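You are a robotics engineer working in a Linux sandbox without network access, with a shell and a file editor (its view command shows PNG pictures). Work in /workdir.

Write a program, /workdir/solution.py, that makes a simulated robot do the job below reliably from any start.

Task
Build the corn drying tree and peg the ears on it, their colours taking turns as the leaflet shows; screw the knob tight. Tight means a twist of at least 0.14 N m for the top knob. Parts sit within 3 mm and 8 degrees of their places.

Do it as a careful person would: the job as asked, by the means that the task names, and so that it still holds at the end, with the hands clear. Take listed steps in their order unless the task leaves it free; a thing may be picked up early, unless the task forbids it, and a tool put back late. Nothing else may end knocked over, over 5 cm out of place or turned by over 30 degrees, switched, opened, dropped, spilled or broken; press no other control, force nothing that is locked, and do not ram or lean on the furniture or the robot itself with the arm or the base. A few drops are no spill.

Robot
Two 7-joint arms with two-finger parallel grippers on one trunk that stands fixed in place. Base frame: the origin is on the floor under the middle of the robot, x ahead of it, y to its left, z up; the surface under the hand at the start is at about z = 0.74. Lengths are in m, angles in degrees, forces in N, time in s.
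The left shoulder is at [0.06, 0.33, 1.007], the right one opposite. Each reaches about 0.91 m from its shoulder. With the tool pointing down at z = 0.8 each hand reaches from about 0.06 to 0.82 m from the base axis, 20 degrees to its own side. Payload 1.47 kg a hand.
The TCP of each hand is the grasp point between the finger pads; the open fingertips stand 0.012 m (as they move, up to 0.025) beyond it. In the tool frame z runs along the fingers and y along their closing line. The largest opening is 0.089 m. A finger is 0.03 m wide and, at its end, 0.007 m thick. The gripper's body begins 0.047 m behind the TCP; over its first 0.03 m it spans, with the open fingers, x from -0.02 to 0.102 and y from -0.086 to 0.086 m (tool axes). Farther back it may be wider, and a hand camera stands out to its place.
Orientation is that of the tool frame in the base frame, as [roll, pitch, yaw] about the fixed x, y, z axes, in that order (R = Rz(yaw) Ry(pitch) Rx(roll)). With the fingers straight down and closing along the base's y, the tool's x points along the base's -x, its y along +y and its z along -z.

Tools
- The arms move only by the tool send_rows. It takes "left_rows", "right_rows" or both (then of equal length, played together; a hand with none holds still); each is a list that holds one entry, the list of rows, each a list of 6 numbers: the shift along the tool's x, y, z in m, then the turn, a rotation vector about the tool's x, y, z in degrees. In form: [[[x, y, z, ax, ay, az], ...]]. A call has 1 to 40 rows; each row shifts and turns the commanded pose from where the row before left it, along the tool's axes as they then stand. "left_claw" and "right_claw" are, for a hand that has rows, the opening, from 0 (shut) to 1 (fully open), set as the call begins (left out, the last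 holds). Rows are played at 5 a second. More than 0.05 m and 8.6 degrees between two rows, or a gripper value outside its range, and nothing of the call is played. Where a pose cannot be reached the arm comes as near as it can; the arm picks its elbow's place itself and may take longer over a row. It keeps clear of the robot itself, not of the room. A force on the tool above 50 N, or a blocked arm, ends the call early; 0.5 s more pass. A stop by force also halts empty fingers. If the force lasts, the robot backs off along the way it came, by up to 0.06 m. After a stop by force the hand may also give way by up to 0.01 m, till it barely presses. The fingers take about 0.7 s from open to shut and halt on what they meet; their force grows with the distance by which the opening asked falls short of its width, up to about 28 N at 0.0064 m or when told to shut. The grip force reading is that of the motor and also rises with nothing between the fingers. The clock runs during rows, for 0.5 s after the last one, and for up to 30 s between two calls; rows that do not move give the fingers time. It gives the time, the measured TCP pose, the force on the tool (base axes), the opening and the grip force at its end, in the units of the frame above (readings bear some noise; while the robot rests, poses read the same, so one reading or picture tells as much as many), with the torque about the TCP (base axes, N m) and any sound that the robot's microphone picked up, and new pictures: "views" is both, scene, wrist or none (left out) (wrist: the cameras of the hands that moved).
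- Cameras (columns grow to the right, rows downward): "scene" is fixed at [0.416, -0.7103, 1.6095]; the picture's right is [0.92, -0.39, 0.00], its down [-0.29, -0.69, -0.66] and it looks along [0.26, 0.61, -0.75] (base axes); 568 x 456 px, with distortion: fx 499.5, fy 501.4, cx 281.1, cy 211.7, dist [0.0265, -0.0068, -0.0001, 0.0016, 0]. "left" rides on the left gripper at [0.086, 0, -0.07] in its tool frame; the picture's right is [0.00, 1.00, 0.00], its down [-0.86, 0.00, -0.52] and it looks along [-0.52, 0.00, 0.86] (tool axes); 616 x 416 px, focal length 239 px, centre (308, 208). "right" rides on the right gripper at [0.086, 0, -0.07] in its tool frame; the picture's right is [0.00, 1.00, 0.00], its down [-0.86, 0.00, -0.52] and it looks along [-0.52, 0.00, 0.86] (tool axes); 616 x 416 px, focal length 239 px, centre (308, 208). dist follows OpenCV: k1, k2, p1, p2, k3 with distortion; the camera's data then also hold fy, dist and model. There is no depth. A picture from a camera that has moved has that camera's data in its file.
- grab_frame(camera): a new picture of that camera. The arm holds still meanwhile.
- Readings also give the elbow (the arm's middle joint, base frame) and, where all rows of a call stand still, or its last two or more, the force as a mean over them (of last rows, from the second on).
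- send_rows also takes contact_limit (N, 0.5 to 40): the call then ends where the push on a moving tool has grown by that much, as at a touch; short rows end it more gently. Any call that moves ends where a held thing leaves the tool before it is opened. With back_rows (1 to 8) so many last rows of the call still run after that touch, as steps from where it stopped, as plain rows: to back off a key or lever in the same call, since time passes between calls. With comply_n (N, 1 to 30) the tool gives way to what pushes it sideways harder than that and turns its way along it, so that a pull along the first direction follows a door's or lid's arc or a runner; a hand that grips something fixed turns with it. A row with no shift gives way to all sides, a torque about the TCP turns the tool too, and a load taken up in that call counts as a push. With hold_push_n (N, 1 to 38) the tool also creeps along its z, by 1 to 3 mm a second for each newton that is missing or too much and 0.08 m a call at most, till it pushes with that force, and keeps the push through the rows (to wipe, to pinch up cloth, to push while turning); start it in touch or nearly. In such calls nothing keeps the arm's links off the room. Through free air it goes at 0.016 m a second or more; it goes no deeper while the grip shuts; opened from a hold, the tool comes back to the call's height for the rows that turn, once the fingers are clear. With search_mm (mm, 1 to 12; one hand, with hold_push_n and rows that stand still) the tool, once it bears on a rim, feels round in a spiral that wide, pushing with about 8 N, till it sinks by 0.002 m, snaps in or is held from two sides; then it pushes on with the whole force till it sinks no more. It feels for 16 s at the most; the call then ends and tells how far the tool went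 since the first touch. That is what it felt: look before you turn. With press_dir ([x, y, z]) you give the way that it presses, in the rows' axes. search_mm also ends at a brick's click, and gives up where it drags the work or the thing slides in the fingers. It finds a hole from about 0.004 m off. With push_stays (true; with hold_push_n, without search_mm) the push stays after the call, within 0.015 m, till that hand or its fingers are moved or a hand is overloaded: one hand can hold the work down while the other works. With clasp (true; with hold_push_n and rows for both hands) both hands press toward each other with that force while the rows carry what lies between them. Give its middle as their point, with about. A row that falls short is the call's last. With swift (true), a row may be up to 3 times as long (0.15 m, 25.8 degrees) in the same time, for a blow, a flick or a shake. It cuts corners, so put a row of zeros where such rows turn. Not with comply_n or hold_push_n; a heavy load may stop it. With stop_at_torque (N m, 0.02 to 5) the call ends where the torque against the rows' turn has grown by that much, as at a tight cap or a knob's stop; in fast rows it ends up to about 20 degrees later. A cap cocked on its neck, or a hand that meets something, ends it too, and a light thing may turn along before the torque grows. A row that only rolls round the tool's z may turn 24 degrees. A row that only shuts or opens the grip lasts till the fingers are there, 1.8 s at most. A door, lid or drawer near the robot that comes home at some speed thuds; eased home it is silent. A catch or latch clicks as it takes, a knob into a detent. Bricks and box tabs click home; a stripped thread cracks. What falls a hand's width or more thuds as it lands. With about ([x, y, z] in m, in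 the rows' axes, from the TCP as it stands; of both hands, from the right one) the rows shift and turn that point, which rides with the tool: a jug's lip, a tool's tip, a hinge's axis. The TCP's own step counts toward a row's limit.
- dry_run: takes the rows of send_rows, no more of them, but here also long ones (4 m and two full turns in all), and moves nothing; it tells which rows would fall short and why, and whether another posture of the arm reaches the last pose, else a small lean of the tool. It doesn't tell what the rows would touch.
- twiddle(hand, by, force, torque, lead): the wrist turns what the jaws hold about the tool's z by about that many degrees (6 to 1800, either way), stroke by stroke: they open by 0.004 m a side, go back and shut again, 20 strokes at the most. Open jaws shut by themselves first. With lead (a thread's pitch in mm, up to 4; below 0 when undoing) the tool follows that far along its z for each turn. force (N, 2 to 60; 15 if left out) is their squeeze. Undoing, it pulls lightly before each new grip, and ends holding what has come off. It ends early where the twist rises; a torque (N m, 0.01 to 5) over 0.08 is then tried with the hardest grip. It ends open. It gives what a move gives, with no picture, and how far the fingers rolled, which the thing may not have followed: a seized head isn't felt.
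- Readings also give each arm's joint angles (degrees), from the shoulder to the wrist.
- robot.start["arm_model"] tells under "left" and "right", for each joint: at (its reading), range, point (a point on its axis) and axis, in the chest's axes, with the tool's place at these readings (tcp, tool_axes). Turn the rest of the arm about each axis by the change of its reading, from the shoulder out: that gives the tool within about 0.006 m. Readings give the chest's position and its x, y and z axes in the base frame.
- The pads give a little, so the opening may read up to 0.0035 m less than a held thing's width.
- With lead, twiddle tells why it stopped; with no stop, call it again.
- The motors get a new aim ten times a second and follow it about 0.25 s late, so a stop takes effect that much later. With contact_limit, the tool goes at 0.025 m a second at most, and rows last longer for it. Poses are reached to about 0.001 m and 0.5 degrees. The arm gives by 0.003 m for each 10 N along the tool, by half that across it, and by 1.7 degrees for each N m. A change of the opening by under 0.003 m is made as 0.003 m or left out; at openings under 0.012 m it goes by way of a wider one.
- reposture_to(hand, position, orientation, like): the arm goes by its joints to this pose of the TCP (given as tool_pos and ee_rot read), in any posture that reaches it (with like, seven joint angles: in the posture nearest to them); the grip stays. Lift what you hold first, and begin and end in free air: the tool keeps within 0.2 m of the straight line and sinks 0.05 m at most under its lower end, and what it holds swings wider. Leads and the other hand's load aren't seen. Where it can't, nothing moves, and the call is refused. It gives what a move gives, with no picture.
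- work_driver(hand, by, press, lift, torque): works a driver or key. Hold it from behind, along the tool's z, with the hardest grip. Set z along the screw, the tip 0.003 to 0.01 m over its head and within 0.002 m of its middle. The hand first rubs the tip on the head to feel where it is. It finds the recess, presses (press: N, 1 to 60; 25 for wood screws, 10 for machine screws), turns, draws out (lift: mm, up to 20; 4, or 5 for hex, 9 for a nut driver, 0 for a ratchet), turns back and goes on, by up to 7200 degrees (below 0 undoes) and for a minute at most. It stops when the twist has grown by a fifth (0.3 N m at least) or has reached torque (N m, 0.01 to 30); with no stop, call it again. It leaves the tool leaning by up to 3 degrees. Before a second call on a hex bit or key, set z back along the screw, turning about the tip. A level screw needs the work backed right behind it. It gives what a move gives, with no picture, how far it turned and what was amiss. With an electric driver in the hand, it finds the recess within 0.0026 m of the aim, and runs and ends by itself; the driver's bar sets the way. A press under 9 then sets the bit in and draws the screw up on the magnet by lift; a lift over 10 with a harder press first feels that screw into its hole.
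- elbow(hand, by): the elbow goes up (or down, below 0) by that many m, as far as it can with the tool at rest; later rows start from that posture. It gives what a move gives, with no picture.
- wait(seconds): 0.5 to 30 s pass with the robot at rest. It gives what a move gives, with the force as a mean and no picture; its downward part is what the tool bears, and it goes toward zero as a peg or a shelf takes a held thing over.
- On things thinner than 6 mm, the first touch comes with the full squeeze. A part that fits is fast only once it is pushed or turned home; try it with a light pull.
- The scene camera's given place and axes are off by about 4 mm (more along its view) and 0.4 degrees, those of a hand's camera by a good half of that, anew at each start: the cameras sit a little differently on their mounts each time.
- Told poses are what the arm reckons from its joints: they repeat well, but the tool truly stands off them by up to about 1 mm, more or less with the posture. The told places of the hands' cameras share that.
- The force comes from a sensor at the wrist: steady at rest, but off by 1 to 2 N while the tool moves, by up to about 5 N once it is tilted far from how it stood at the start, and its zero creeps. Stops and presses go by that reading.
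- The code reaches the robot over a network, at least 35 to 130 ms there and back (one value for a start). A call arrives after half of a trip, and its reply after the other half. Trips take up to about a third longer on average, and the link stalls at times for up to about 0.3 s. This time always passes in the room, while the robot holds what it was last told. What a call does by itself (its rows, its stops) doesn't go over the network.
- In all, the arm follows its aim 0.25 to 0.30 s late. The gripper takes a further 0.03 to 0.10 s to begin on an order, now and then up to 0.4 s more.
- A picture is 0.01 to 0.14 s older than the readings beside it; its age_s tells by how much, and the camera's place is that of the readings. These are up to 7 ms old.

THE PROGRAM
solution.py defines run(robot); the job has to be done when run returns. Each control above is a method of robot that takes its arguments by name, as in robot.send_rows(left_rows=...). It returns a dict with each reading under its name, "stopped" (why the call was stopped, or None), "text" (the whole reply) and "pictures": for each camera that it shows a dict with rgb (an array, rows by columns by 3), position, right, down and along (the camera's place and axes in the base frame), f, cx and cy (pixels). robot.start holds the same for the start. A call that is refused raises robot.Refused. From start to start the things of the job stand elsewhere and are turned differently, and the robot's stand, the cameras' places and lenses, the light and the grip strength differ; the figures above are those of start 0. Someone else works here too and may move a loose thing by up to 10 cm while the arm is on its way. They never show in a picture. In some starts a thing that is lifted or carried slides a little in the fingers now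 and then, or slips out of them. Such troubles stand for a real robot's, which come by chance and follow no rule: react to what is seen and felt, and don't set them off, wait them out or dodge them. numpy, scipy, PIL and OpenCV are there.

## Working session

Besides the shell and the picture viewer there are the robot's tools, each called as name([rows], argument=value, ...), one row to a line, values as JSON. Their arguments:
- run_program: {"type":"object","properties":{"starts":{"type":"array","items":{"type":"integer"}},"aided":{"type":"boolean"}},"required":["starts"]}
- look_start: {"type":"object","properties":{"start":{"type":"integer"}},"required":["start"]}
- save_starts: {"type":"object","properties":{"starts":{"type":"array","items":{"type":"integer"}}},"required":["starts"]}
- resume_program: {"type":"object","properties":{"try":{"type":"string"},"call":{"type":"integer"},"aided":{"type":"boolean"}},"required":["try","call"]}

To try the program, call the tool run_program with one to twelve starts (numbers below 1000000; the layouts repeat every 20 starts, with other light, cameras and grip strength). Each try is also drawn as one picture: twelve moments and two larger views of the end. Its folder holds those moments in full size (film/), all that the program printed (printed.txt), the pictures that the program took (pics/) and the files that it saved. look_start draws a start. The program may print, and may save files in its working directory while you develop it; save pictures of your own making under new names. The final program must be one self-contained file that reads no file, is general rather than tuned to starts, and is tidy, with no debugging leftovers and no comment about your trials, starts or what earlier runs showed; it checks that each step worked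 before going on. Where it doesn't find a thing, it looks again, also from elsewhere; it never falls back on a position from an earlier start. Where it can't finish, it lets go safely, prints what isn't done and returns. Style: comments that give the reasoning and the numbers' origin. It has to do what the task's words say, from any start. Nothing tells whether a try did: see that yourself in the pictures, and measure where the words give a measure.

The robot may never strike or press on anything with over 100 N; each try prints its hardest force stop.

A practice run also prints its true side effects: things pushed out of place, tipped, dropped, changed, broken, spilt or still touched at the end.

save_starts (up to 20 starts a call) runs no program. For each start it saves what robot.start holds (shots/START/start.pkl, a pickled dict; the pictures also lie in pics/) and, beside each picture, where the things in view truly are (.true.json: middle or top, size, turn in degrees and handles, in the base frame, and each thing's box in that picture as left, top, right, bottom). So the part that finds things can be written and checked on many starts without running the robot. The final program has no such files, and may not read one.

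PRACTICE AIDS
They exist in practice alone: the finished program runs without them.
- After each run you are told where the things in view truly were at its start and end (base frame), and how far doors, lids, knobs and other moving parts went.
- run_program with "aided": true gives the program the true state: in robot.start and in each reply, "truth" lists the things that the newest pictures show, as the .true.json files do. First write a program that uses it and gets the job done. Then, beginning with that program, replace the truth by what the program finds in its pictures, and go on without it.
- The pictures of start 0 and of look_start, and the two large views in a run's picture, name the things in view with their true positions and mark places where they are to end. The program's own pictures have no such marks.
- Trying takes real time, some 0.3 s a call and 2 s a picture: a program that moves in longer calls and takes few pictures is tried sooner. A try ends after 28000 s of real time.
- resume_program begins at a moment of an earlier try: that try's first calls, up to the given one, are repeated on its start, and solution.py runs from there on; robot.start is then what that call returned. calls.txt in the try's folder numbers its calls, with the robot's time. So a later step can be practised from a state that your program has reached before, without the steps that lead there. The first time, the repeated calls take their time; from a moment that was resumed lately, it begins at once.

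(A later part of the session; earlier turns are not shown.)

```bash
cd /workdir; cat src/50_plan.py src/60_scene.py
```

```text
# ---------------------------------------------------------------------------
# Choosing grips and ways
# ---------------------------------------------------------------------------
OVER_ALL = TABLE + 80 * MM      # clears whatever stands loose on the table or a tray
# Fingertips over an upright thing's underside: over the ear tray's 10 mm pegs, a
# wheel's spokes, and the tray's rim where the thing is tall enough.
TIP_HEIGHTS = {"ear": 13 * MM, "short spacer": 4 * MM, "long spacer": 17 * MM, "washer": 1.5 * MM,
               "knob": 7.5 * MM, "large wheel": 10 * MM, "small wheel": 10 * MM}


@dataclass
class Load:
    """A thing in the fingers, as it stood with the tool at `place` and `axes`."""
    thing: Thing
    place: np.ndarray
    axes: np.ndarray

    def at(self, place, axes):
        return self.thing.moved(place - self.place, axes @ self.axes.T, self.place)

    def pose_for(self, seat, heading):
        """The tool pose that brings the thing into the seat."""
        x, _, z = self.thing.axis @ self.axes
        tilt = wrap(bearing([-z, x]) - bearing([seat.axis[2], seat.axis @ level(heading)]))
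        offset = (self.thing.base - self.place) @ self.axes
        return seat.base - tool_axes(heading, tilt) @ offset, heading, tilt


@dataclass
class Target:
    """Where a thing is to go: its `seat`, and the length of rod or peg above that."""
    seat: Thing
    pin: float = 0.0

    @property
    def on_rod(self):
        return self.pin > 0 and self.seat.kind != "ear"

    def poses(self, load, heading):
        """The pose from which the camera sees the pin's tip, and the pose to let go in.
        That is higher than the seat where the hand would meet the rod or the table."""
        place, heading, tilt = load.pose_for(self.seat, heading)
        if self.on_rod:
            tip = ring(at_height(self.seat.base, ROD_TOP), UP, 4 * MM, 8)
            early = lift_needed((place, heading, tilt), opening_for(self.seat), tip, 2 * MM)
            over = self.pin + 28 * MM
        else:
            early = max(least_height(tilt, self.seat.extent[0] + MM) - place[2], 0)
            over = early + 75 * MM
        return (place + over * UP, heading, tilt), (place + early * UP, heading, tilt)


def opening_for(thing):
    """No wider than need be: the small parts' tray is only 54 mm wide inside."""
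    return 2 * thing.radius + 10 * MM


def beside(points, place):
    """Leaves out the points of a rod or peg at that place, and of what is on it: the
    hand is meant to come close to those."""
    return points[np.hypot(*(points - place).T[:2]) > 20 * MM]


def lift_needed(pose, opening, points, margin, load=None):
    """How far the hand and its load would have to rise to be over all the points
    that lie under them, or within `margin` of that. 0 if they are clear."""
    place, axes = pose[0], tool_axes(*pose[1:])
    lift = 0.0
    if load:
        held = load.at(place, axes)
        own = held.surface
        under = (np.hypot(*(points - held.middle).T[:2])
                 < np.hypot(*(own - held.middle).T[:2]).max() + margin)
        lift = (np.max(points[under, 2] + margin, initial=OVER_ALL)
                - min(held.base[2], own[:, 2].min()))
    points = (points - place) @ axes
    points = points[(np.abs(points[:, 1]) < 0.11) & (np.abs(points[:, 0]) < 0.25)]
    # Where the plumb line through each point enters and leaves each box of the hand.
    faces = ((hand_boxes(opening) + [[-margin], [margin]])[:, :, :, None] - points.T)
    faces /= axes[2][:, None] + 1e-9
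    enters, leaves = faces.min(axis=1).max(axis=1), faces.max(axis=1).min(axis=1)
    return max(lift, np.max(-enters[enters < leaves], initial=0.0))


def easiest(arm, choices, opening, points):
    """Of (extra cost, high pose, low pose), the choice with the most room for the hand
    and the easiest posture, as (cost, high pose, low pose); None if there is none."""
    possible = []
    for extra, high, low in choices:
        if arm.reaches(*low) and arm.reaches(*high):
            span, bend, roll = arm.posture(*high)
            strain = (roll / 110) ** 2 + max(span - 0.6, 0) / 0.04 + max(35 - bend, 0) / 20
            possible.append((extra + strain + abs(low[2]) / 100, high, low))
    chosen = None
    for cost, high, low in sorted(possible, key=lambda choice: choice[0]):
        for margin in (12 * MM, 8 * MM, 5 * MM, 3 * MM, 1.5 * MM):
            total = cost + 6 * MM / margin
            if chosen and total >= chosen[0]:
                break
            if lift_needed(low, opening, points, margin) <= 0:
                chosen = total, high, low
    return chosen


def headings_at(arm, place, step, first=0.0):
    """Headings `first` + n * `step`, within the full turn that the wrist has there."""
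    outward = arm.outward(place)
    return outward + wrap(first + np.arange(0, 360, step) - outward)


def grasps(arm, thing, tilt):
    """Ways to take the thing with that tilt, as (high pose, low pose)."""
    (bottom, top), middle, tips = thing.extent, thing.middle, TIP_HEIGHTS[thing.kind]
    if thing.lying:
        step, first, tips = 180, bearing(thing.axis), 4 * MM
    elif thing.off_rim is not None:     # along the rim, with the fingers' edges flush
        step, first = 180, thing.off_rim
        middle = middle + (18 * MM - thing.radius) * level(thing.off_rim)
    else:                       # a hub has twelve flats, the first 15 degrees off a spoke
        step, first = {"small wheel": 30, "large wheel": 15}.get(thing.kind, 10), thing.yaw + 15
    for heading in headings_at(arm, middle, step, first):
        if thing.lying:         # so far along it that it can be stood down in this grip
            place = thing.base + thing.axis * min(thing.height / 2 + 7 * MM, 30 * MM)
        else:                   # at the middle of the pads, 8 mm beyond the TCP
            place = middle - 8 * MM * tool_axes(heading, tilt)[:, 2]
        yield [(at_height(place, least_height(tilt, floor)), heading, tilt)
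               for floor in (max(OVER_ALL, top + 12 * MM), bottom + tips)]


def placing(arm, load, target, points):
    """The easiest way to bring the load to the target."""
    seat, step, first = target.seat, 10, 0.0
    if seat.kind == "small wheel" and target.on_rod:
        # The leaflet lines a spoke up with a yellow ear's; that recurs every 30 degrees.
        step, first = 30, bearing(load.axes[:, 1]) + 90 + seat.yaw - load.thing.yaw
    if seat.lying:
        step, first = 180, bearing(seat.axis)
    if target.pin:
        points = beside(points, seat.base)
    choices = [(0.0, *target.poses(load, heading))
               for heading in headings_at(arm, seat.base, step, first)]
    return easiest(arm, choices, opening_for(seat), points)


def way_over(poses, opening, points, load):
    """The lowest way along the poses that keeps 12 mm from all the points."""
    way, bends = [np.r_[poses[0]]], set()
    for end in (np.r_[pose] for pose in poses[1:]):
        count = int(max(apart(way[-1], end) / (10 * MM), np.linalg.norm((end - way[-1])[3:]) / 5))
        if (end != way[-1]).any():
            way += list(np.linspace(way[-1], end, count + 2)[1:])
            bends.add(len(way) - 1)
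    way, corners = np.array(way), []
    for index, values in enumerate(way):
        values[2] = max(values[2], OVER_ALL + finger_drop(values[4]))
        values[2] += lift_needed((values[:3], *values[3:]), opening, points, 12 * MM, load)
        # Like a string drawn over the heights: corners that lie under it drop out.
        while len(corners) > 1 and way[corners[-1], 2] < 0.5 * MM + np.interp(
                corners[-1], [corners[-2], index], way[[corners[-2], index], 2]):
            corners.pop()
        corners.append(index)
    way[:, 2] = np.interp(range(len(way)), corners, way[corners, 2])
    return [(values[:3], *values[3:]) for values in way[sorted(bends.union(corners))]] + poses[-1:]


# ---------------------------------------------------------------------------
# What is known of the tree and the table
# ---------------------------------------------------------------------------
# The leaflet's steps as (part, None) or (wheel, peg). The large wheel is loose while
# it is filled and tips under a one-sided load, so its ears go on in opposite pairs.
STEPS = [("short spacer", None), ("large wheel", None),
         *(("large wheel", peg) for peg in (0, 4, 2, 6, 1, 5, 3, 7)),
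         ("long spacer", None), ("small wheel", None), ("washer", None), ("knob", None),
         *(("small wheel", peg) for peg in (0, 2, 4, 1, 3, 5))]
MIDDLE, SEARCH_RADIUS = np.array([0.6, 0.0, TABLE]), 0.7    # all that the arms can reach
SEARCH_STEP = 2.5 * MM          # under 2 pixels, seen from a viewpoint
TREE_RADIUS = 0.11              # that of the large wheel with its pads
# Room that the hand needs beside a thing. A fallen one leaves no choice of grip, so it
# takes half the hand's width.
ROOM, WIDE_ROOM = 40 * MM, 75 * MM


def name_of(step):
    kind, peg = step
    return kind if peg is None else f"{EAR_COLOURS[kind][peg % 2]} ear"


class Tree:
    """The foot, and what has been put on it."""

    def __init__(self, foot):
        self.foot, self.wheels, self.done = foot, {}, []
        self.undone = []            # steps taken back to get at something that fell in
        self.knob_gap = THREAD_LENGTH

    def target(self, step):
        kind, peg = step
        if peg is not None:
            wheel = self.target((kind, None)).seat
            colour = EAR_COLOURS[kind][peg % 2]
            return Target(Thing("ear", wheel.pads()[peg], wheel.axis, colour=colour), PEG_LENGTH)
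        height = TABLE + SEATS[kind] + self.knob_gap * (kind == "knob")
        seat = Thing(kind, at_height(self.foot.base, height),
                     yaw=self.wheels.get("large wheel", self.foot).yaw)
        return Target(self.wheels.get(kind, seat), ROD_TOP - height)

    def stacked(self):
        return [self.target(step).seat for step in self.done]

    def things(self):
        return [self.foot, replace(self.foot, kind="rod"), *self.stacked()]

    def riders(self, wheel):
        """The ears and bare pegs of a wheel in that pose."""
        return [Thing("ear", pad, wheel.axis, colour=EAR_COLOURS[wheel.kind][peg % 2])
                if (wheel.kind, peg) in self.done else Thing("peg", pad, wheel.axis)
                for peg, pad in enumerate(wheel.pads())]

    def find_within(self, models, views):
        """Looks for a thing that has fallen onto the foot's top or a wheel's spokes, in the
        pictures from most nearly above: in the others the ears are in the way."""
        centre = self.foot.base
        views = sorted(views, key=lambda view: apart(view.eye, centre))[:len(views) // 3]
        discs = [(FOOT_TOP, self.foot.radius)] + [
            (SEATS[kind] + PAD_HEIGHT, WHEELS[kind][1] - 2 * PAD_RADIUS) for kind in self.wheels]
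        matches = []
        for height, radius in discs:
            spots = grid(centre + (height - TRAY / 2) * UP, radius, SEARCH_STEP)
            matches += find(models, views, beside(spots, centre), self.things())
        return matches

    def hems_in(self, thing):
        room = WIDE_ROOM if thing.upset else ROOM
        return apart(thing.middle, self.foot.base) < TREE_RADIUS + room

    def undo(self):
        """Counts the last step as not done; returns its target."""
        kind, peg = step = self.done.pop()
        target = self.target(step)
        self.undone.append(step)
        if peg is None:
            self.wheels.pop(kind, None)
        return target

    def shift_to(self, place):
        shift = at_height(place - self.foot.base, 0)
        self.foot = self.foot.moved(shift)
        self.wheels = {kind: wheel.moved(shift) for kind, wheel in self.wheels.items()}

    def track(self, views, others):
        """Refits the tree by its top wheel or its foot; False if it isn't there."""
        if not self.wheels:
            fit = settle(self.foot, views, [*others, *self.stacked()], shift=(3, 3, 0))
        else:
            wheel = list(self.wheels.values())[-1]
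            wheel = replace(wheel, base=at_height(wheel.base, TABLE + SEATS[wheel.kind]))
            fit = settle(wheel, views, [*others, *self.things()], self.riders(wheel),
                         shift=(1.5, 1.5, 0.3), lean=2, reaches=(7, 5, 3, 2, 2))
        if fit.score < FOUND:
            return False
        self.shift_to(fit.middle)
        if self.wheels:
            self.wheels[fit.kind] = fit
        return True

    def likely_places(self, views):
        """Where the tree may have got to, by the outlines that a turn leaves alone."""
        parts = [thing for thing in self.things() if thing.kind != "ear"]
        shifts = grid(np.zeros(3), 0.16, SEARCH_STEP)
        match = sum(edge_match(view, closed(contour(part, view.eye, 40)), shifts, view.clear)[0]
                    for view in views for part in parts)
        places = []
        for place in self.foot.base + shifts[np.argsort(-match)[:100]]:
            if all(apart(place, better) > 25 * MM for better in places):
                places.append(place)
        return places[:4]

    def find_turns(self, views, others):
        """Turns each wheel the way that the pictures bear out best, by its spokes and ears."""
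        def rating(wheel, spin):
            wheel = replace(wheel, yaw=wheel.yaw + spin)
            things = [wheel, *(rider for rider in self.riders(wheel) if rider.kind == "ear")]
            return sum(support(thing, views, masks)[0] for thing in things) - abs(spin) / 2000

        masks = [sight_of(self.foot, view, others) for view in views]
        for kind, wheel in self.wheels.items():
            spin = max(range(-180, 180, 3), key=partial(rating, wheel))
            self.wheels[kind] = replace(wheel, yaw=wheel.yaw + spin)

    def locate(self, views, others):
        """Like `track`, but also finds a tree that someone has moved or turned."""
        views = [view for view in views if view.overlooks(self.foot.base)] or views
        if self.track(views, others):
            return True
        last_seen = self.foot, self.wheels
        for place in self.likely_places(views):
            self.shift_to(place)
            self.find_turns(views, others)
            if self.track(views, others):
                return True
            self.foot, self.wheels = last_seen
        return False

    def confirm(self, step, views):
        """Counts the step as done if the pictures show its thing in its seat."""
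        seat, others = self.target(step).seat, self.stacked()
        views = [view for view in views if view.overlooks(seat.base)] or views
        if seat.kind in WHEELS:
            masks = [sight_of(seat, view, others) for view in views]
            seat = max((replace(seat, yaw=model.yaw) for model in resting(seat.kind)),
                       key=lambda wheel: support(wheel, views, masks)[0])
        fit = settle(seat, views, others, shift=(1.5, 1.5, 1), lean=2)
        if (fit.score > SEATED and borne_out(fit, views, others)
                and np.linalg.norm(fit.middle - seat.middle) < 4 * MM):
            self.done.append(step)
            self.undone = self.undone[:-1]
            if seat.kind in WHEELS:
                self.wheels[seat.kind] = fit
        return step in self.done

    def find_knob(self, view):
        """Finds how far down its thread the knob is."""
        home = Thing("knob", at_height(self.foot.base, TABLE + SEATS["knob"]))
        knob = best(settle(home.moved(gap * UP), [view], shift=(0.7, 0.7, 2), reaches=(4, 3, 2, 2))
                    for gap in np.linspace(0, THREAD_LENGTH, 4))
        if not borne_out(knob, [view], []):
            raise Trouble("the knob is not seen on the rod")
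        self.knob_gap = knob.base[2] - home.base[2]
        return knob


class Table:
    """The table's top, what stands around it, and the things still loose on it."""

    def __init__(self):
        self.loose = []
        self.spots = grid(MIDDLE, SEARCH_RADIUS, SEARCH_STEP)   # where things are looked for
        self.scenery = np.zeros((0, 3))
        self.covered = None         # the spots that are not bare wood, but for the foot's
        self.homes = []             # flat places on the trays

    def find_edges(self, views):
        """The top ends where the wood does: at its front edge, and at the wall on the left."""
        spots = grid(MIDDLE, SEARCH_RADIUS, SEARCH_STEP)
        wood, seen = wood_votes(views, [view.clear for view in views], spots)
        top = spots[wood > 0.3 * seen]
        if len(top) < 1000:
            return
        front = np.percentile(top[:, 0], 3) - 25 * MM   # specks of the floor look like wood too
        wall = np.percentile(top[:, 1], 99.7)
        self.spots = spots[(spots[:, 0] > front) & (spots[:, 1] < wall)]
        if seen[spots[:, 1] > wall + 30 * MM].any():
            self.scenery = np.array([(x, wall, TABLE + 0.3) for x in np.arange(0.2, 1, 0.02)])

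    def take_stock(self, views, tree, handled):
        """Lists the loose things; returns whether all are there. `handled` names the
        thing that the last mishap was with."""
        def first(things, counts):
            return [thing for name, count in counts.items()
                    for thing in [thing for thing in things if thing.name == name][:count]]

        wanted = Counter(name_of(step) for step in STEPS if step not in tree.done)
        matches = []
        for fallen in (False, True):    # what isn't clearly seen standing may have fallen
            clear = [match for match in matches if match.score > 0.5]
            doubtful = wanted - Counter(match.name for match in clear)
            for models in (resting(name, fallen) for name in doubtful):
                matches += find(models, views, self.spots, tree.things() + clear)
                matches += tree.find_within(models, views) if fallen else []
            matches = distinct(matches)
        others = tree.things() + first(matches, wanted)
        merits = {}
        for match in first(matches, wanted + doubtful + doubtful):      # with some to spare
            match.upset = match.name == handled
            fit = examine(match, views, without(others, match))
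            if fit.score > FOUND:
                merits[fit] = fit.score + match.score
        self.loose = first(sorted(merits, key=merits.get, reverse=True), wanted)
        return len(self.loose) == wanted.total()

    def chart(self, views, foot):
        """Notes what stays where it is: the trays and the leaflet."""
        spots = grid(MIDDLE, SEARCH_RADIUS, 5 * MM)
        wood, seen = wood_votes(views, [view.clear for view in views], spots)
        beside_foot = np.hypot(*(spots - foot.base).T[:2]) > foot.radius + 9 * MM
        covered = spots[(wood <= 0.3 * seen) & beside_foot]
        self.covered = KDTree(covered[:, :2])
        self.homes = [thing for thing in self.loose if thing.kind != "ear"]
        wheels = [thing.base for thing in self.homes if thing.kind in WHEELS]
        for x, y, _ in sorted(wheels, key=lambda base: base[0])[-1:]:
            # The leaflet leans back on its stand, from 0.12 m behind the farther wheel on.
            leaflet = np.array([(x + 0.11 + rise / 2, y + aside, TABLE + rise)
                                for rise in np.arange(0.02, 0.25, 0.03)
                                for aside in np.arange(-0.24, 0.34, 0.03)])
            # Whatever lies to the right of the wheels' tray is no part of the kit.
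            clutter = covered[(covered[:, 1] < y - 0.18) & (covered[:, 0] > x - 0.2)][::11]
            self.scenery = np.vstack([self.scenery, leaflet, clutter + 50 * MM * UP])
            self.spots = self.spots[(self.spots[:, 0] < x + 0.15) | (self.spots[:, 1] > y + 0.34)]

    def free_spots(self, thing, points):
        """Flat places to put the thing on, with room for the fingers around them."""
        if thing.kind in WHEELS:
            spots = [home.base for home in self.homes if home.kind == thing.kind]
        else:       # bare wood, and where parts have stood on the trays
            spots = [spot for spot in grid(MIDDLE, SEARCH_RADIUS, 30 * MM)
                     if self.covered.query(spot[:2])[0] > 40 * MM]
            for home in self.homes:
                if home.kind not in WHEELS:
                    spots.append(home.base)
                elif thing.upset:       # else the wheel may be wanted back there next
                    spots += list(grid(home.base, 65 * MM, 30 * MM))
        nearest = KDTree(points[:, :2])
        fallen = [other for other in without(self.loose, thing) if other.upset]
        return [spot for spot in spots if nearest.query(spot[:2])[0] > ROOM
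                and all(apart(spot, other.middle) > WIDE_ROOM for other in fallen)]

    def neighbours(self, things):
        """The loose things that may be in the hand's way at these, nearest first."""
        gaps = {other: min(apart(other.middle, thing.middle) for thing in things)
                for other in self.loose if other not in things and other.kind not in WHEELS}
        return sorted((other for other in gaps if gaps[other] < WIDE_ROOM), key=gaps.get)
```

```bash
cd /workdir; cat src/70_job.py; cat dev/hook.py dev/drop3.py
```

```text
# ---------------------------------------------------------------------------
# The job
# ---------------------------------------------------------------------------
# Poses of the left hand, mirrored for the right: together the viewpoints show each
# spot of the table from several sides.
VIEWPOINTS = [(0.54, 0.07, 10), (0.66, 0.3, 20), (0.4, 0.28, 5)]    # x, y, tilt
VIEW_HEIGHT = 1.03
TWIST = 0.23                    # N m: the 0.14 asked for, plus thread drag and sensor error
TRIES = 6                       # for each step: enough to look from all sides and vary the grip


class Job:
    """The two arms at work."""

    def __init__(self, robot):
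        self.mishaps = (Trouble, robot.Refused)
        self.arms = [Arm(robot, "left"), Arm(robot, "right")]
        self.table, self.tree, self.tight = Table(), None, False
        self.failed_grips = []

    # ----- moving and looking

    def obstacles(self, but=None):
        things = self.table.loose + (self.tree.things() if self.tree else [])
        return np.vstack([self.table.scenery, *(thing.surface for thing in without(things, but))])

    def go(self, arm, pose, opening=None, look=False):
        """Takes the hand over everything to the pose."""
        arm.untwist()
        start = arm.shifted(0)
        way = way_over([start, arm.eased(*start), arm.eased(*pose), pose],
                       max(opening or 0, arm.opening), self.obstacles(), arm.load)
        arm.move(*way, opening=opening, look=look)
        arm.keep_elbow_up()

    def rest(self, arm):
        if apart(arm.place, REST[arm.side]) > 0.02:
            self.go(arm, (REST[arm.side], 0, 0))

    def travel(self, arm, pose, opening=None, look=False):
        """Like `go`, with the other hand out of the way first."""
        self.rest(self.arms[arm is self.arms[0]])
        self.go(arm, pose, opening, look)

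    def look_around(self, heading):
        for arm in sorted(self.arms, key=lambda arm: abs(arm.place[1])):
            for x, y, tilt in VIEWPOINTS:
                place = np.array([x, arm.sign * y, VIEW_HEIGHT])
                self.travel(arm, (place, arm.sign * heading, tilt), FULL_OPENING, look=True)
                yield arm.view

    def survey(self, step, mishaps):
        """Finds the tree, whether the step's thing has got onto it, and all that is still
        loose. Looks from further sides while something is missing, or if mishaps pile up."""
        views, handled = [], name_of(step) if mishaps else None
        for rounds, heading in enumerate((0, -50, 35), 1):
            views += self.look_around(heading)
            if not self.tree:
                self.table.find_edges(views)
                for foot in find(resting("foot"), views, self.table.spots)[:1]:
                    self.tree = Tree(foot)
            found = self.tree and self.tree.locate(views, [])
            if found and step not in self.tree.done:
                self.tree.confirm([step, *self.tree.undone][-1], views)
            if found and self.table.take_stock(views, self.tree, handled) and rounds >= mishaps - 1:
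                break
        if not found:
            raise Trouble("the tree is not to be seen")
        if not self.table.covered:
            self.table.chart(views, self.tree.foot)

    # ----- taking and putting

    def grips(self, thing, tilts):
        """The easiest grip on the thing for each arm and tilt, as (cost, arm, thing,
        high pose, low pose)."""
        def shunned(low):       # after a grip has failed, another one is preferred
            return sum(4 for place, heading, _ in self.failed_grips
                       if apart(place, low[0]) < 15 * MM and abs(wrap(heading - low[1], 180)) < 35)

        points, grips = self.obstacles(but=thing), []
        if thing.lying:         # it can be drawn away from a low edge, see `pick`
            points = points[points[:, 2] > TABLE + RIM]
        for arm, tilt in itertools.product(self.arms, tilts):
            choices = [(shunned(low), high, low) for high, low in grasps(arm, thing, tilt)]
            grasp = easiest(arm, choices, opening_for(thing), points)
            if grasp:           # near things first, and each hand on its own side
                cost = grasp[0] + apart(arm.place, thing.base) - 4 * arm.sign * thing.base[1]
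                grips.append((cost, arm, thing, *grasp[1:]))
        return grips

    def plan(self, grips, target):
        """Of the grips, the one that brings its thing to the target most easily, or None."""
        plans = []
        for cost, arm, thing, high, low in grips:
            load = Load(thing, low[0], tool_axes(*low[1:]))
            put = placing(arm, load, target, self.obstacles(but=thing))
            if put:
                plans.append((cost + put[0], arm, thing, high, low))
        return min(plans, key=lambda plan: plan[0])[1:] if plans else None

    def pick(self, arm, thing, high, low):
        """Looks at the thing from close by and grips it. Returns False where it lies
        otherwise than the plan had it, which then has to be made anew."""
        self.failed_grips.append(low)
        self.travel(arm, high, opening_for(thing), look=True)
        others = without(self.table.loose + self.tree.things(), thing)
        seen = examine(thing, [arm.view], others)
        if not borne_out(seen, [arm.view], others):
            raise Trouble(f"the {thing.name} is no longer where it was")
        if seen.axis @ thing.axis > np.cos(np.radians(12)):
            short = arm.reach_down(high, low, seen.middle - thing.middle)
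            if short < min(RIM + 3 * MM, 0.6 * np.ptp(seen.extent)):
                arm.grip(seen)
                if short > min(4 * MM, thing.height / 4):   # on a rim: too shallow to lift by
                    seen = arm.drag(18 * MM * way_off_rim(seen, arm.place, arm.view))
            elif short < RIM + 3 * MM and thing.off_rim is None:
                seen.off_rim = bearing(way_off_rim(seen, seen.middle, arm.view))
            else:
                raise Trouble(f"the fingers met something beside the {thing.name}")
        self.failed_grips.pop()
        self.table.loose.remove(thing)
        if not arm.load:
            self.table.loose.append(seen)
        return bool(arm.load)

    def line_up(self, arm, target_now):
        """Holds the load over its target till both are seen where they are taken to be;
        returns the pose to let go in."""
        for _ in range(4):
            choice = placing(arm, arm.load, target_now(), self.obstacles())
            if not choice:
                break
            _, high, planned = choice
            self.travel(arm, high, look=True)
            held = arm.find_load()
            if target_now().pin and not self.tree.locate([arm.view], [held, *self.table.loose]):
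                raise Trouble("the tree is not where it was")
            _, low = target_now().poses(arm.load, high[1])
            if apart(low[0], planned[0]) < 6 * MM and abs(low[2] - planned[2]) < 6:
                return low
        raise Trouble(f"the {arm.load.thing.name} cannot be put in place with this grip")

    def put(self, arm, target_now):
        """Brings the load to the target, lets go and withdraws; returns it as it then stands."""
        for _ in range(3):
            pose = self.line_up(arm, target_now)
            if arm.lower(target_now(), pose):
                thing = arm.release()
                self.withdraw(arm, thing)
                return thing
            arm.move(target_now().poses(arm.load, arm.heading)[0], step=10 * MM)
        raise Trouble(f"the {arm.load.thing.name} does not go down to its seat")

    def withdraw(self, arm, thing):
        """Lifts the open fingers straight off the thing, and off the rod, and looks."""
        top = thing.extent[1]
        if apart(thing.base, self.tree.foot.base) < 20 * MM:
            top = max(top, ROD_TOP)
        rise = top + 20 * MM + finger_drop(arm.tilt) - arm.aim[2]
        arm.move(arm.shifted(max(rise, 0) * UP), step=20 * MM, look=True)

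    def routes(self, thing):
        """Halts on the table, those on the way to the tree first: a place to stand the
        thing on, or else one to lay it on before it is stood up there."""
        spots = self.table.free_spots(thing, self.obstacles(but=thing))
        spots.sort(key=lambda spot: apart(spot, thing.middle) + apart(spot, self.tree.foot.base))
        seats = [replace(thing, base=spot, axis=UP) for spot in spots]
        stands = [Target(seat) for seat in seats if not self.tree.hems_in(seat)]
        return [[stand] for stand in stands] + [
            [Target(stand.seat.laid(direction)), stand]
            for stand in stands for direction in range(0, 360, 30) if thing.kind not in WHEELS]

    def set_down(self, arm, halt):
        thing = self.put(arm, lambda: halt)
        self.table.loose.append(replace(halt.seat, yaw=thing.yaw))

    def bring_closer(self, things, target):
        """Takes one of the things to the first halt of a route that leads to the target;
        returns whether there is one."""
        for thing in things:
            grips = self.grips(thing, WIDE_TILTS)
            for route in self.routes(thing) if grips else []:
                plan = self.plan(grips, route[0])
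                *beds, stand = route
                if plan and self.plan(self.grips(stand.seat, TILTS), target) and all(
                        self.plan(self.grips(bed.seat, WIDE_TILTS), stand) for bed in beds):
                    if self.pick(*plan):
                        self.set_down(plan[0], route[0])
                    return True
        return False

    def let_go(self):
        """Leaves both hands empty, with what they held put down on the table."""
        for arm in self.arms:
            if arm.load and arm.opening < arm.load.thing.radius:
                arm.load = None
            if arm.load:
                halts = (halt for halt, *_ in self.routes(arm.load.at(arm.place, arm.axes))
                         if placing(arm, arm.load, halt, self.obstacles()))
                for halt in itertools.islice(halts, 1):
                    self.set_down(arm, halt)

    # ----- the steps

    def better_place(self):
        """Where the foot can be slid to so that the arms reach all of the tree and the
        large wheel is clear of the loose things; None if it stands about as well as it can."""
        foot, (left, right) = self.tree.foot, self.arms
        later = [thing for thing in self.table.loose if (thing.kind, None) not in STEPS[:2]]

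        def drawback(spot):
            # The left arm is at full stretch over the far pegs, the right one over the knob.
            gap = min((apart(spot, thing.middle) for thing in later), default=1.0)
            return sum(max(excess, 0) for excess in (
                apart(spot, left.shoulder) - 0.7, apart(spot, right.shoulder) - 0.66,
                spot[1] - 0.1, TREE_RADIUS + ROOM - gap))

        def room(spot):         # along the way there; a speck or two on the chart don't count
            way = np.linspace(foot.base, spot, 6)[1:]
            return min(self.table.covered.query(way[:, :2], k=[3])[0].min(),
                       *(apart(point, thing.middle) for point in way for thing in self.table.loose))

        worth_it = drawback(foot.base) - 12 * MM
        spots = [spot for spot in grid(foot.base, 0.15, 5 * MM)
                 if drawback(spot) < worth_it and room(spot) > foot.radius + 2 * MM]
        return min(spots, default=None,
                   key=lambda spot: 5 * drawback(spot) + apart(spot, foot.base))

    def slide_foot(self):
        """Slides the foot to a better place, if any. It is too heavy to carry. Eased upward
        and pushed by a finger's face as far down its rod as the hand gets, it doesn't tip."""
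        foot, opening, spot = self.tree.foot, 40 * MM, self.better_place()
        if spot is None:
            return
        shift, points = spot - foot.base, beside(self.obstacles(), foot.base)
        for arm in reversed(self.arms):
            choices = []
            for heading, tilt in itertools.product(headings_at(arm, spot, 10), TILTS[:3]):
                high, low = ((at_height(foot.base, least_height(tilt, floor)), heading, tilt)
                             for floor in (ROD_TOP + 17 * MM, ROD_TOP - 65 * MM))
                if arm.reaches(high[0] + shift, heading, tilt):
                    choices.append((8 * abs(level(heading) @ unit(shift)), high, low))
            choice = easiest(arm, choices, opening, np.vstack([points, self.table.scenery - shift]))
            if choice:
                break
        else:
            return
        self.travel(arm, choice[1], opening, look=True)
        if (not self.tree.locate([arm.view], self.table.loose)
                or apart(self.tree.foot.base, foot.base) > 5 * MM):
            raise Trouble("the foot is no longer where it was")
        arm.reach_down(*choice[1:], self.tree.foot.base - foot.base)
        arm.set_opening(0)
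        if arm.opening > 4 * MM:    # sliding takes about 9 N
            arm.feel(*map(arm.shifted, (2 * MM * UP, shift + 2 * MM * UP, shift)), limit=30)
        arm.set_opening(opening)
        self.tree.shift_to(arm.place)
        self.withdraw(arm, self.tree.foot)
        if not self.tree.locate([arm.view], self.table.loose):
            raise Trouble("the foot did not come along")

    def trapped(self, step):
        return [thing for thing in self.table.loose
                if thing.name == name_of(step) and self.tree.hems_in(thing)]

    def take_off(self):
        """Stands the thing that went onto the tree last back on the table."""
        if not self.tree.done or ("knob", None) in self.tree.done:
            raise Trouble("nothing can be taken off the tree to make room")
        target = self.tree.undo()
        self.table.loose.append(target.seat)
        self.bring_closer([target.seat], target)
        if self.tree.hems_in(self.table.loose[-1]):
            raise Trouble(f"the {target.seat.name} does not come off the tree")
        self.tree.track([next(self.look_around(0))], self.table.loose)  # its wheel has tipped

    def dig_out(self, step):
        """Takes the tree apart till that step's thing, which has fallen into it or close
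        by, can be put aside. Then builds the tree up again."""
        for _ in STEPS:
            if not self.trapped(step):
                break
            if not self.bring_closer(self.trapped(step), self.tree.target(step)):
                self.take_off()
        else:
            raise Trouble(f"the {name_of(step)} cannot be got out of the tree")
        while self.tree.undone and self.tree.undone[-1] != step:
            self.add(self.tree.undone[-1])

    def take(self, step):
        """Gets that step's thing into a hand that can put it on the tree; returns the arm."""
        for _ in range(12):         # enough to clear neighbours, tree and rim, and for two halts
            target = self.tree.target(step)
            things = [thing for thing in self.table.loose if thing.name == name_of(step)]
            if not things:
                raise Trouble(f"no {name_of(step)} is to be seen")
            plan = self.plan([grip for thing in things if thing.lean <= UPRIGHT
                              for grip in self.grips(thing, TILTS)], target)
            if plan and self.pick(*plan):
                return plan[0]
            if plan or self.bring_closer(things, target) or any(
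                    self.bring_closer([other], Target(other))
                    for other in self.table.neighbours(things)):
                continue
            if not self.trapped(step):
                break
            self.dig_out(step)
        raise Trouble(f"no {name_of(step)} can be brought to the tree")

    def add(self, step):
        """Puts that step's thing on the tree and sees that it sits there."""
        if not self.tree.wheels:
            self.slide_foot()
        arm = self.take(step)
        thing = self.put(arm, lambda: self.tree.target(step))
        if thing.kind == "ear":     # the wheel has tipped under it
            self.tree.track([arm.view], [thing, *self.table.loose])
        if not self.tree.confirm(step, [arm.view]):
            raise Trouble(f"the {thing.name} is not seen in its seat")

    def tighten(self):
        """Screws the knob down till the wrist feels the twist, and sees that it is down."""
        knob = self.tree.target(("knob", None)).seat
        points = beside(self.obstacles(), knob.base)
        for arm in sorted(self.arms, key=lambda arm: apart(arm.place, knob.base)):
            choices = [(0.0, *poses) for poses in grasps(arm, knob, 0)]
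            grasp = easiest(arm, choices, opening_for(knob), points)
            if grasp:
                break
        else:
            raise Trouble("the knob is out of reach")
        _, high, low = grasp
        self.travel(arm, high, opening_for(knob), look=True)
        if arm.reach_down(high, low, self.tree.find_knob(arm.view).base - knob.base) > 3 * MM:
            raise Trouble("the fingers met something beside the knob")
        for _ in range(5):          # ten turns, where six take it down its thread
            arm.command("twiddle", by=720, lead=THREAD_PITCH, torque=TWIST)
            if arm.reply["stopped"]:
                break
        twisted = "torque asked" in (arm.reply["stopped"] or "")
        self.withdraw(arm, knob)
        self.tree.find_knob(arm.view)
        if not twisted or self.tree.knob_gap > 2.5 * MM:
            raise Trouble("the knob is not screwed home")
        self.tight = True

    def insist(self, step):
        """Does the step; after a mishap takes stock and tries again."""
        for attempt in range(TRIES):
            try:
                if attempt or not self.tree:
                    self.let_go()
                    self.survey(step, attempt)
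                if self.tree.undone:
                    self.dig_out(step)
                if step not in self.tree.done:
                    self.add(step)
                if step[0] == "knob" and not self.tight:
                    self.tighten()
                return True
            except self.mishaps as mishap:
                print(f"Mishap: {mishap}")
        return False

    def work(self):
        # The tree can be built on with an ear short, but not without a part. That ear gets
        # a second turn once the others are out of the way.
        for step in STEPS + STEPS:
            if not self.insist(step) and step[1] is None:
                break
        for clear_up in (self.let_go, *(partial(self.rest, arm) for arm in self.arms)):
            try:
                clear_up()
            except self.mishaps as mishap:
                print(f"Mishap: {mishap}")
        missing = Counter(name_of(step) for step in STEPS
                          if not self.tree or step not in self.tree.done)
        if missing:
            print("Not done: the tree lacks",
                  ", ".join(f"{count} x {name}" for name, count in missing.items()))
        if not self.tight:
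            print("Not done: the knob is not tight.")
        if self.tight and not missing:
            print("Done: the tree is built, the knob is tight and all ears are pegged.")


def run(robot):
    Job(robot).work()


# ---- dev logging ----
import pickle as _pk, sys as _sys, time as _tm
np.set_printoptions(precision=4, suppress=True, linewidth=200)
_LOG = []; _TR = open('trace.txt', 'w'); _T0 = _tm.time()
_read0 = Arm._read
def _who():
    f = _sys._getframe(2); n = []
    while f:
        if f.f_code.co_filename.endswith('solution.py') and f.f_code.co_name not in ('run', 'play', '<lambda>', '_read1'): n.append(f.f_code.co_name)
        f = f.f_back
    return '/'.join(n[::-1][-4:])
def _read1(s, reply):
    _read0(s, reply); who = _who(); pic = reply['pictures'].get(s.side); tag = ''
    if pic is not None:
        tag = 'PIC%d' % len(_LOG); s.view.index = len(_LOG)
        _LOG.append(dict(side=s.side, who=who, pic={k: v for k, v in pic.items() if k != 'rgb'}, opening=s.opening, mount=s.mount, time=reply['time'], truth=reply.get('truth'), fits=[]))
    extra = [l[:110] for l in reply['text'].split('\n') if not l.startswith(('time', 'left_', 'right_', 'chest', 'left joints', 'right joints'))]
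    _TR.write(f"{reply['time']} {s.side[0]} {who} {(s.place*1000).round(1)} h{s.heading:.0f} t{s.tilt:.0f} w{s.opening*1000:.1f} F{np.array(reply[s.side+'_force'])} Tz{reply[s.side+'_torque'][2]} q{s.joints.round().astype(int).tolist()} e{(np.array(reply[s.side+'_elbow'])*100).round().astype(int).tolist()} {tag} {' | '.join(extra)}\n"); _TR.flush()
Arm._read = _read1
_print0 = print
def print(*a, **k):
    _print0(*a, **k); _print0('##', *a, file=_TR)
if 'settle' in globals():
    _settle0 = settle
    def settle(thing, views, *a, **k):
        r = _settle0(thing, views, *a, **k)
        if hasattr(views[-1], 'index'):
            _LOG[views[-1].index]['fits'].append((vars(replace(thing)), vars(replace(r))))
        _TR.write(f"      fit {_sys._getframe(1).f_code.co_name} {r.name} {(r.base*1000).round(1)} d{((r.base-thing.base)*1000).round(1)} ax{np.degrees(r.axis[:2]).round(1)} yaw{r.yaw:.1f} s{r.score:.2f} n{len(views)}\n")
        return r
_run0 = run
def run(robot):
    try: _run0(robot)
    finally:
        _pk.dump(_LOG, open('log.pkl', 'wb')); print('real', round(_tm.time() - _T0), 'cpu', round(_tm.process_time()), 'pics', len(_LOG)); _TR.flush()


# ---- dev: open the fingers over the tree, to practise the recovery ----
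_move0 = Arm.move; _rng = []; _dropped = Counter()
P_DROP = {'short spacer': .5, 'long spacer': .8, 'washer': 1, 'large wheel': .25}
def _move1(s, *poses, step=0.04, **o):
    import sys
    if not _rng: _rng.append(np.random.default_rng(int(abs(s.robot.start['left_tool_pos'][0]) * 1e4)))
    r = _rng[0]; f = sys._getframe(1); names = []
    while f: names.append(f.f_code.co_name); f = f.f_back
    if s.load and names[0] == 'go' and 'set_down' not in names and 'dig_out' not in names and apart(s.place, poses[-1][0]) > 0.05 \
            and _dropped[s.load.thing.name] < 1:
        _dropped[s.load.thing.name] += 1
        if r.random() < P_DROP.get(s.load.thing.kind, 0):
            rows = s.rows_through(poses, step); d = r.uniform(0.06, 0.13); p, A = s.aim, s.aim_axes
            for k, row in enumerate(rows, 1):
                p = p + A @ row[:3]; A = A @ turn(row[3:])
                if apart(p, poses[-1][0]) < d: break
            s.play(rows[:k]); s.play(rows[k:k + 2] + [STILL], s.opening + 4 * MM); print('DROP', s.load.thing.name, round(apart(p, poses[-1][0]), 3), s.reply['time']); s.set_opening(0)
            raise Trouble('dev')
    return _move0(s, *poses, step=step, **o)
Arm.move = _move1
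_insist0 = Job.insist
Job.insist = lambda s, step: STEPS.index(step) > 12 or _insist0(s, step)
_take_off0 = Job.take_off
def _take_off1(s):
    _TR.write(f'## OFF {s.tree.done[-1:]}\n'); _take_off0(s)
Job.take_off = _take_off1
```

```bash
cd /workdir; cat dev/src_022/*.py > solution.py; md5sum solution.py; ls runs | tail -12; cat dev/t23.py; echo ------; cat dev/data.py; echo -----; cat dev/show.py; echo ----; cat dev/t53.py
```

```text
36a8d8e4f16f1877151a4bb25a489b5a  solution.py
025_start162
025_start163
025_start165
025_start166
026_start164
026_start165
026_start167
026_start168
026_start169
026_start170
026_start171
026_start173
# offline: replay each survey of a drop run; compare fallen things with the truth; plan the recovery
from t8 import *
import re
def alltruth(V):
    out=[]
    for v in V:
        for t in v.e['truth'] or []:
            if not any(o['name']==t['name'] and apart(o['centre'],t['centre'])<.004 for o in out): out.append(t)
    return out
def surveys(d):
    log=pickle.load(open(f'/workdir/runs/{d}/log.pkl','rb'));G=[];done=0
    for i,e in enumerate(log):
        if e['opening']>.088 and i>1:
            if not(G and G[-1][-1]==i-1): G.append([])
            G[-1].append(i)
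    return log,G
def state(j,log,upto):
    j.tree.done=[];j.tree.wheels={};L=open(j.dir+'/trace.txt').read();L=L[:L.index(f' PIC{upto} ')]
    for m in re.finditer(r'fit (confirm|track) (.*?) \[(.*?)\] .* yaw(\S+) s(\S+)',L):
        if float(m[5])<.5: continue
        b=np.array([float(x) for x in m[3].split()])/1000;n=m[2]
        if n=='foot' or n in WHEELS: j.tree.shift_to(b)
        if n in WHEELS: j.tree.wheels[n]=Thing(n,b,yaw=float(m[4]))
        if m[1]=='confirm':
            c=[s for s in STEPS if name_of(s)==n and s not in j.tree.done and (s[1] is None or s[0] in j.tree.wheels)]
            if c: j.tree.done.append(min(c,key=lambda s:apart(j.tree.target(s).seat.base,b)))
def tryplan(j,t):
    step=next(s for s in STEPS if name_of(s)==t.name and s not in j.tree.done);tg=j.tree.target(step);out=[];keep=list(j.table.loose)
    j.pick=lambda a,th,hi,lo:(out.append(f'{a.side[0]} h{lo[1]:.0f} t{lo[2]}'),j.table.loose.remove(th))
    j.set_down=lambda a,h:(out.append(f"{'bed' if h.seat.lying else 'stand'}{h.seat.middle[:2].round(2)}"),j.table.loose.append(h.seat))
    t0=time.time()
    try:
        for _ in range(3):
            if t.lean>UPRIGHT: j.bring_closer([t],tg);t=j.table.loose[-1]
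    except Trouble as e: out.append(f'FAIL grips={len(j.grips(t))}')
    j.table.loose=keep
    return ' '.join(out)+f' {time.time()-t0:.0f}s'
if __name__=='__main__':
  for d in sys.argv[1:]:
    log,G=surveys(d);j=job(d);j.dir='/workdir/runs/'+d;known=[]
    for g in G[1:]:
        V=[v for v in runlog(d,only=g[:6]) if v];T=[t for t in alltruth(V) if t['tilt']>12 and not any(apart(k,t['centre'])<.004 for k in known)]
        if not T: continue
        state(j,log,g[0]);ok=j.table.take_stock(V,j.tree)
        for t in T:
            known.append(t['centre']);m=[x for x in j.table.loose if apart(x.middle,t['centre'])<.015]
            print(' ',g[0],t['name'],t['centre'],t['tilt'],'all' if ok else 'short','->',*(f"d{((x.middle-t['centre'])*1000).round()} lean{x.lean:.0f} s{x.score:.2f} "+tryplan(j,x) for x in m),flush=True)
------
import sys,pickle,json,glob,os,time
sys.path.insert(0,'/workdir');sys.path.insert(0,'/workdir/dev')
os.system(f'cat /workdir/src/*.py > /tmp/lib{os.getpid()}; cmp -s /tmp/lib{os.getpid()} /workdir/lib_dev.py || cp /tmp/lib{os.getpid()} /workdir/lib_dev.py; rm /tmp/lib{os.getpid()}')
from lib_dev import *
import lib_dev
from PIL import Image
from mont import mont
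np.set_printoptions(precision=3,suppress=True,linewidth=200)
def shot(n):
    s=pickle.load(open(f'/workdir/shots/{n}/start.pkl','rb'));out={};truth={}
    for f in glob.glob(f'/workdir/shots/{n}/pics/*.true.json'):
        j=json.load(open(f))
        for t in (j['things'] if isinstance(j,dict) else j): truth[t['name']]=t
    for side in('left','right'):
        v=View(s['pictures'][side],s[side+'_gripper_width'],np.zeros(3));v.rgb=np.array(s['pictures'][side]['rgb']);v.side=side;out[side]=v
    return out,truth
def runlog(d,fresh=False,only=None):
    d=d if os.path.isdir(d) else sorted(glob.glob('/workdir/runs/'+d))[-1]
    log=pickle.load(open(d+'/log.pkl','rb'));files={s:sorted(glob.glob(f'{d}/pics/*_{s}.png'),key=lambda f:int(os.path.basename(f).split('_')[0])) for s in('left','right')}
    mounts={s:np.zeros(3) for s in files};views=[]
    for i,e in enumerate(log):
        f=files[e['side']].pop(0)
        if only is not None and i not in only: views.append(None);continue
        rgb=np.array(Image.open(f).convert('RGB'))
        v=View({**e['pic'],'rgb':rgb},e['opening'],mounts[e['side']] if fresh else e['mount'][:3]);v.rgb=rgb;v.side=e['side'];v.e=e;v.index=i;v.file=f;views.append(v)
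    return views
def draw(v,things,s=1,col=(0,255,255),im=None,text=True):
    im=cv2.resize(v.rgb,None,fx=s,fy=s,interpolation=cv2.INTER_CUBIC) if im is None else im
    for t in things:
        e=edges_of(t,v) if isinstance(t,Thing) else t
        p=(v.project(e[:,0])+0.5)*s-0.5
        for q in p:
            x,y=int(round(q[0])),int(round(q[1]))
            if 0<=x<im.shape[1] and 0<=y<im.shape[0]: im[y:y+(2 if s>=3 else 1),x:x+(2 if s>=3 else 1)]=col
        if text and isinstance(t,Thing) and np.abs(p).max()<1e4: cv2.putText(im,f'{t.name[:3]}{t.score:.2f}'.replace('0.','.'),tuple(int(a) for a in p.max(0)),0,0.35,col,1)
    return im
NAMES={'drying tree foot':'foot','short spacer':'short spacer','long spacer':'long spacer','large peg wheel':'large wheel','small peg wheel':'small wheel','brass collar':'washer','top knob':'knob'}
def tothing(t):
    n=t['name'];b=np.array([*t['centre'][:2],t['foot_top_z'][0]])
    if 'corn ear' in n: return Thing('ear',b,colour=n.split()[0])
    if n in NAMES: return Thing(NAMES[n],b,yaw=t['yaw'])
def truths(lst):
    out=[]
    for t in lst:
        x=tothing(t)
        if x and not any(o.kind==x.kind and apart(o.base,x.base)<0.005 for o in out): out.append(x)
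    return out
def shottruth(n):
    l=[]
    for f in glob.glob(f'/workdir/shots/{n}/pics/*.true.json'):
        j=json.load(open(f));l+=(j['things'] if isinstance(j,dict) else j)
    return truths(l)
-----
# show.py out cols scale R  run:idx[,idx..] ...   (R=0 full picture; else crop radius round the fit chosen by idx.k)
from data import *
out,cols,s,R=sys.argv[1],int(sys.argv[2]),float(sys.argv[3]),int(sys.argv[4]);ims=[];lab=[]
for a in sys.argv[5:]:
    d,ix=a.split(':');ix=[(int(i.split('.')[0]),int(i.split('.')[1]) if '.' in i else None) for i in ix.split(',')]
    V=runlog(d.replace('_','_start') if 'start' not in d else d,only=[i for i,_ in ix])
    for i,k in ix:
        v=V[i];F=[Thing(**b) for _,b in v.e['fits']];v.rgb=(255*(v.rgb/255)**0.8).astype(np.uint8)
        im=draw(v,F if k is None else [F[k]],s,text=not R)
        if k is not None: im=draw(v,[edges_of(Thing(**v.e['fits'][k][0]),v)[::3]],s,(255,0,255),im)
        if R:
            c=((v.project(F[k or 0].middle) if F else np.array([308,290]))*s).astype(int);r=int(R*s);im=np.pad(im,((900,900),(900,900),(0,0)))[c[1]+900-r:c[1]+900+r,c[0]+900-r:c[0]+900+r]
        ims.append(im);lab.append(f'{d}:{i} {v.e["who"][:14]}'+(f' {F[k].score:.2f}' if k is not None else ''))
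mont(ims,f'/workdir/v/{out}.png',cols,1,labels=lab)
----
from data import *
tree,V,V18=pickle.load(open('cache/173.pkl','rb'));oth=tree.things()
m=resting('long spacer')[0].laid(0);m=m.moved(np.array([.570,-.019,.765])-m.middle)
for W in (V,V18):
    masks=[sight_of(m,v,oth) for v in W];W2=[v for v in W if v.overlooks(m.middle)]
    f=settle(m,W2,oth,shift=(3,3,4),lean=5);print(f.middle,f.axis,f.score,support(f,W,masks),support(f,W,masks,alike_enough=0),nudged(m,W,masks,.004).score)
    print([(x.middle,x.score) for x in find(resting('long spacer',True),W,tree.ledges()[0],oth)])
ims=[]
for v in V:
    if v.overlooks(m.middle):
        p=v.project(f.middle);print(p,sample(v.tones,p[None]),likeness(sample(v.tones,p[None]),f),support(f,[v],[sight_of(f,v,oth)],alike_enough=0))
        v.rgb=(v.rgb*(0.5+0.5*sight_of(f,v,oth))[...,None]).astype(np.uint8);im=np.pad(draw(v,[f],3,text=False),((300,300),(300,300),(0,0)));c=(p*3).astype(int)+300
        if 150<c[0]<2200 and 150<c[1]<1600: ims.append(im[c[1]-150:c[1]+150,c[0]-150:c[0]+150])
mont(ims,'/workdir/v/a.png',4,1)
```

```bash
cd /workdir; for r in 026_168 026_170 026_169 026_165; do echo == $r; cat runs/$r/printed.txt | cut -c1-140; done
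```

```text
== 026_168
== 026_170
== 026_169
== 026_165cat: runs/026_168/printed.txt: No such file or directory
cat: runs/026_170/printed.txt: No such file or directory
cat: runs/026_169/printed.txt: No such file or directory
cat: runs/026_165/printed.txt: No such file or directory
```

```bash
cd /workdir; for r in 168 170 169 165; do echo == $r; cat runs/026_start$r/printed.txt | cut -c1-140; done; cat dev/t8.py | head -40
```

```text
== 168
DROP short spacer 0.098 56.9
Mishap: dev
DROP long spacer 0.091 349.4
Mishap: dev
DROP washer 0.097 494.7
Mishap: dev
Mishap: the yellow ear cannot be put in place with this grip
Mishap: the fingers met something beside the large wheel
Mishap: no long spacer is to be seen
Mishap: no long spacer is to be seen
Mishap: no long spacer is to be seen
Not done: the tree lacks 1 x long spacer, 1 x small wheel, 1 x washer, 1 x knob, 3 x purple ear, 3 x cream ear
Not done: the knob is not tight.
real 2288 cpu 627 pics 217
== 170
DROP short spacer 0.065 53.0
Mishap: dev
DROP large wheel 0.079 171.8
Mishap: dev
DROP long spacer 0.1 419.6
Mishap: dev
Mishap: the long spacer is no longer where it was
Mishap: the long spacer is no longer where it was
Mishap: no long spacer is to be seen
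Mishap: no long spacer is to be seen
Mishap: no long spacer is to be seen
Not done: the tree lacks 1 x long spacer, 1 x small wheel, 1 x washer, 1 x knob, 3 x purple ear, 3 x cream ear
Not done: the knob is not tight.
real 1527 cpu 470 pics 144
== 169
DROP large wheel 0.079 122.5
Mishap: dev
DROP washer 0.078 435.0
Mishap: dev
Mishap: the left hand fell short of its aim
Mishap: the washer cannot be put in place with this grip
Mishap: no long spacer is to be seen
Mishap: no long spacer is to be seen
Not done: the tree lacks 1 x knob, 3 x purple ear, 3 x cream ear
Not done: the knob is not tight.
real 2052 cpu 448 pics 206
== 165
DROP short spacer 0.071 72.0
Mishap: dev
DROP long spacer 0.066 517.2
Mishap: dev
Mishap: the long spacer cannot be put in place with this grip
Mishap: the long spacer cannot be put in place with this grip
DROP washer 0.11 1220.6
Mishap: dev
Mishap: the washer cannot be put in place with this grip
Mishap: the washer does not go down to its seat
Mishap: the washer does not go down to its seat
Mishap: the washer does not go down to its seat
Mishap: the washer does not go down to its seat
Mishap: the washer does not go down to its seat
Not done: the tree lacks 1 x long spacer, 1 x small wheel, 1 x washer, 1 x knob, 3 x purple ear, 3 x cream ear
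Not done: the knob is not tight.
real 1915 cpu 246 pics 183
from data import *
class R:
    Refused=KeyError
def job(d,first=2,n=6):
    st=int(d.split('start')[1]);V=[v for v in runlog(d,only=range(first,first+n)) if v]
    r=R();r.start=pickle.load(open(f'/workdir/shots/{st%20}/start.pkl','rb'));j=Job(r);calls=[]
    j.look_around=lambda h:(calls.append(h),V if h==0 else [])[1]
    t0=time.time();j.survey(STEPS[0],0);print(d,'rounds',len(calls),j.tree.foot.base,len(j.table.loose),round(time.time()-t0,1),'s; area',j.table.spots.min(0)[:2],j.table.spots.max(0)[:2],'min',min((round(t.score,2),t.name) for t in j.table.loose))
    return j
if __name__=='__main__':
  for d in sys.argv[1:]:
    j=job(d);t0=time.time();s=j.better_place();print('  better',s,round(time.time()-t0,1))
    if s is not None:j.tree.shift_to(s)
    t0=time.time()
    for step in STEPS:
        tg=j.tree.target(step);p=j.plan([g for t in j.table.loose if t.name==tg.seat.name for g in j.grips(t,TILTS)],tg)
        if p:
            a,t,hi,lo=p;L=Load(t,lo[0],tool_axes(*lo[1:]));put=placing(a,L,tg,j.obstacles(t));j.table.loose.remove(t)
            print(f' {tg.seat.name[:3]} {a.side[0]} h{lo[1]:.0f} t{lo[2]}>h{put[2][1]:.0f} c{put[0]:.1f}'+'',end=' |')
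        else: print('  NONE',step,end=' |')
        if tg.seat.kind in WHEELS:j.tree.wheels[tg.seat.kind]=tg.seat
        j.tree.done.append(step)
    print(round(time.time()-t0))
    k=j.tree.target(('knob',None)).seat;print('  knob reach',[bool(easiest(a,[(0,*g) for g in grasps(a,k,0)],opening_for(k),np.zeros((0,3)))) for a in j.arms],round(apart(k.base,j.arms[1].shoulder),3))
```

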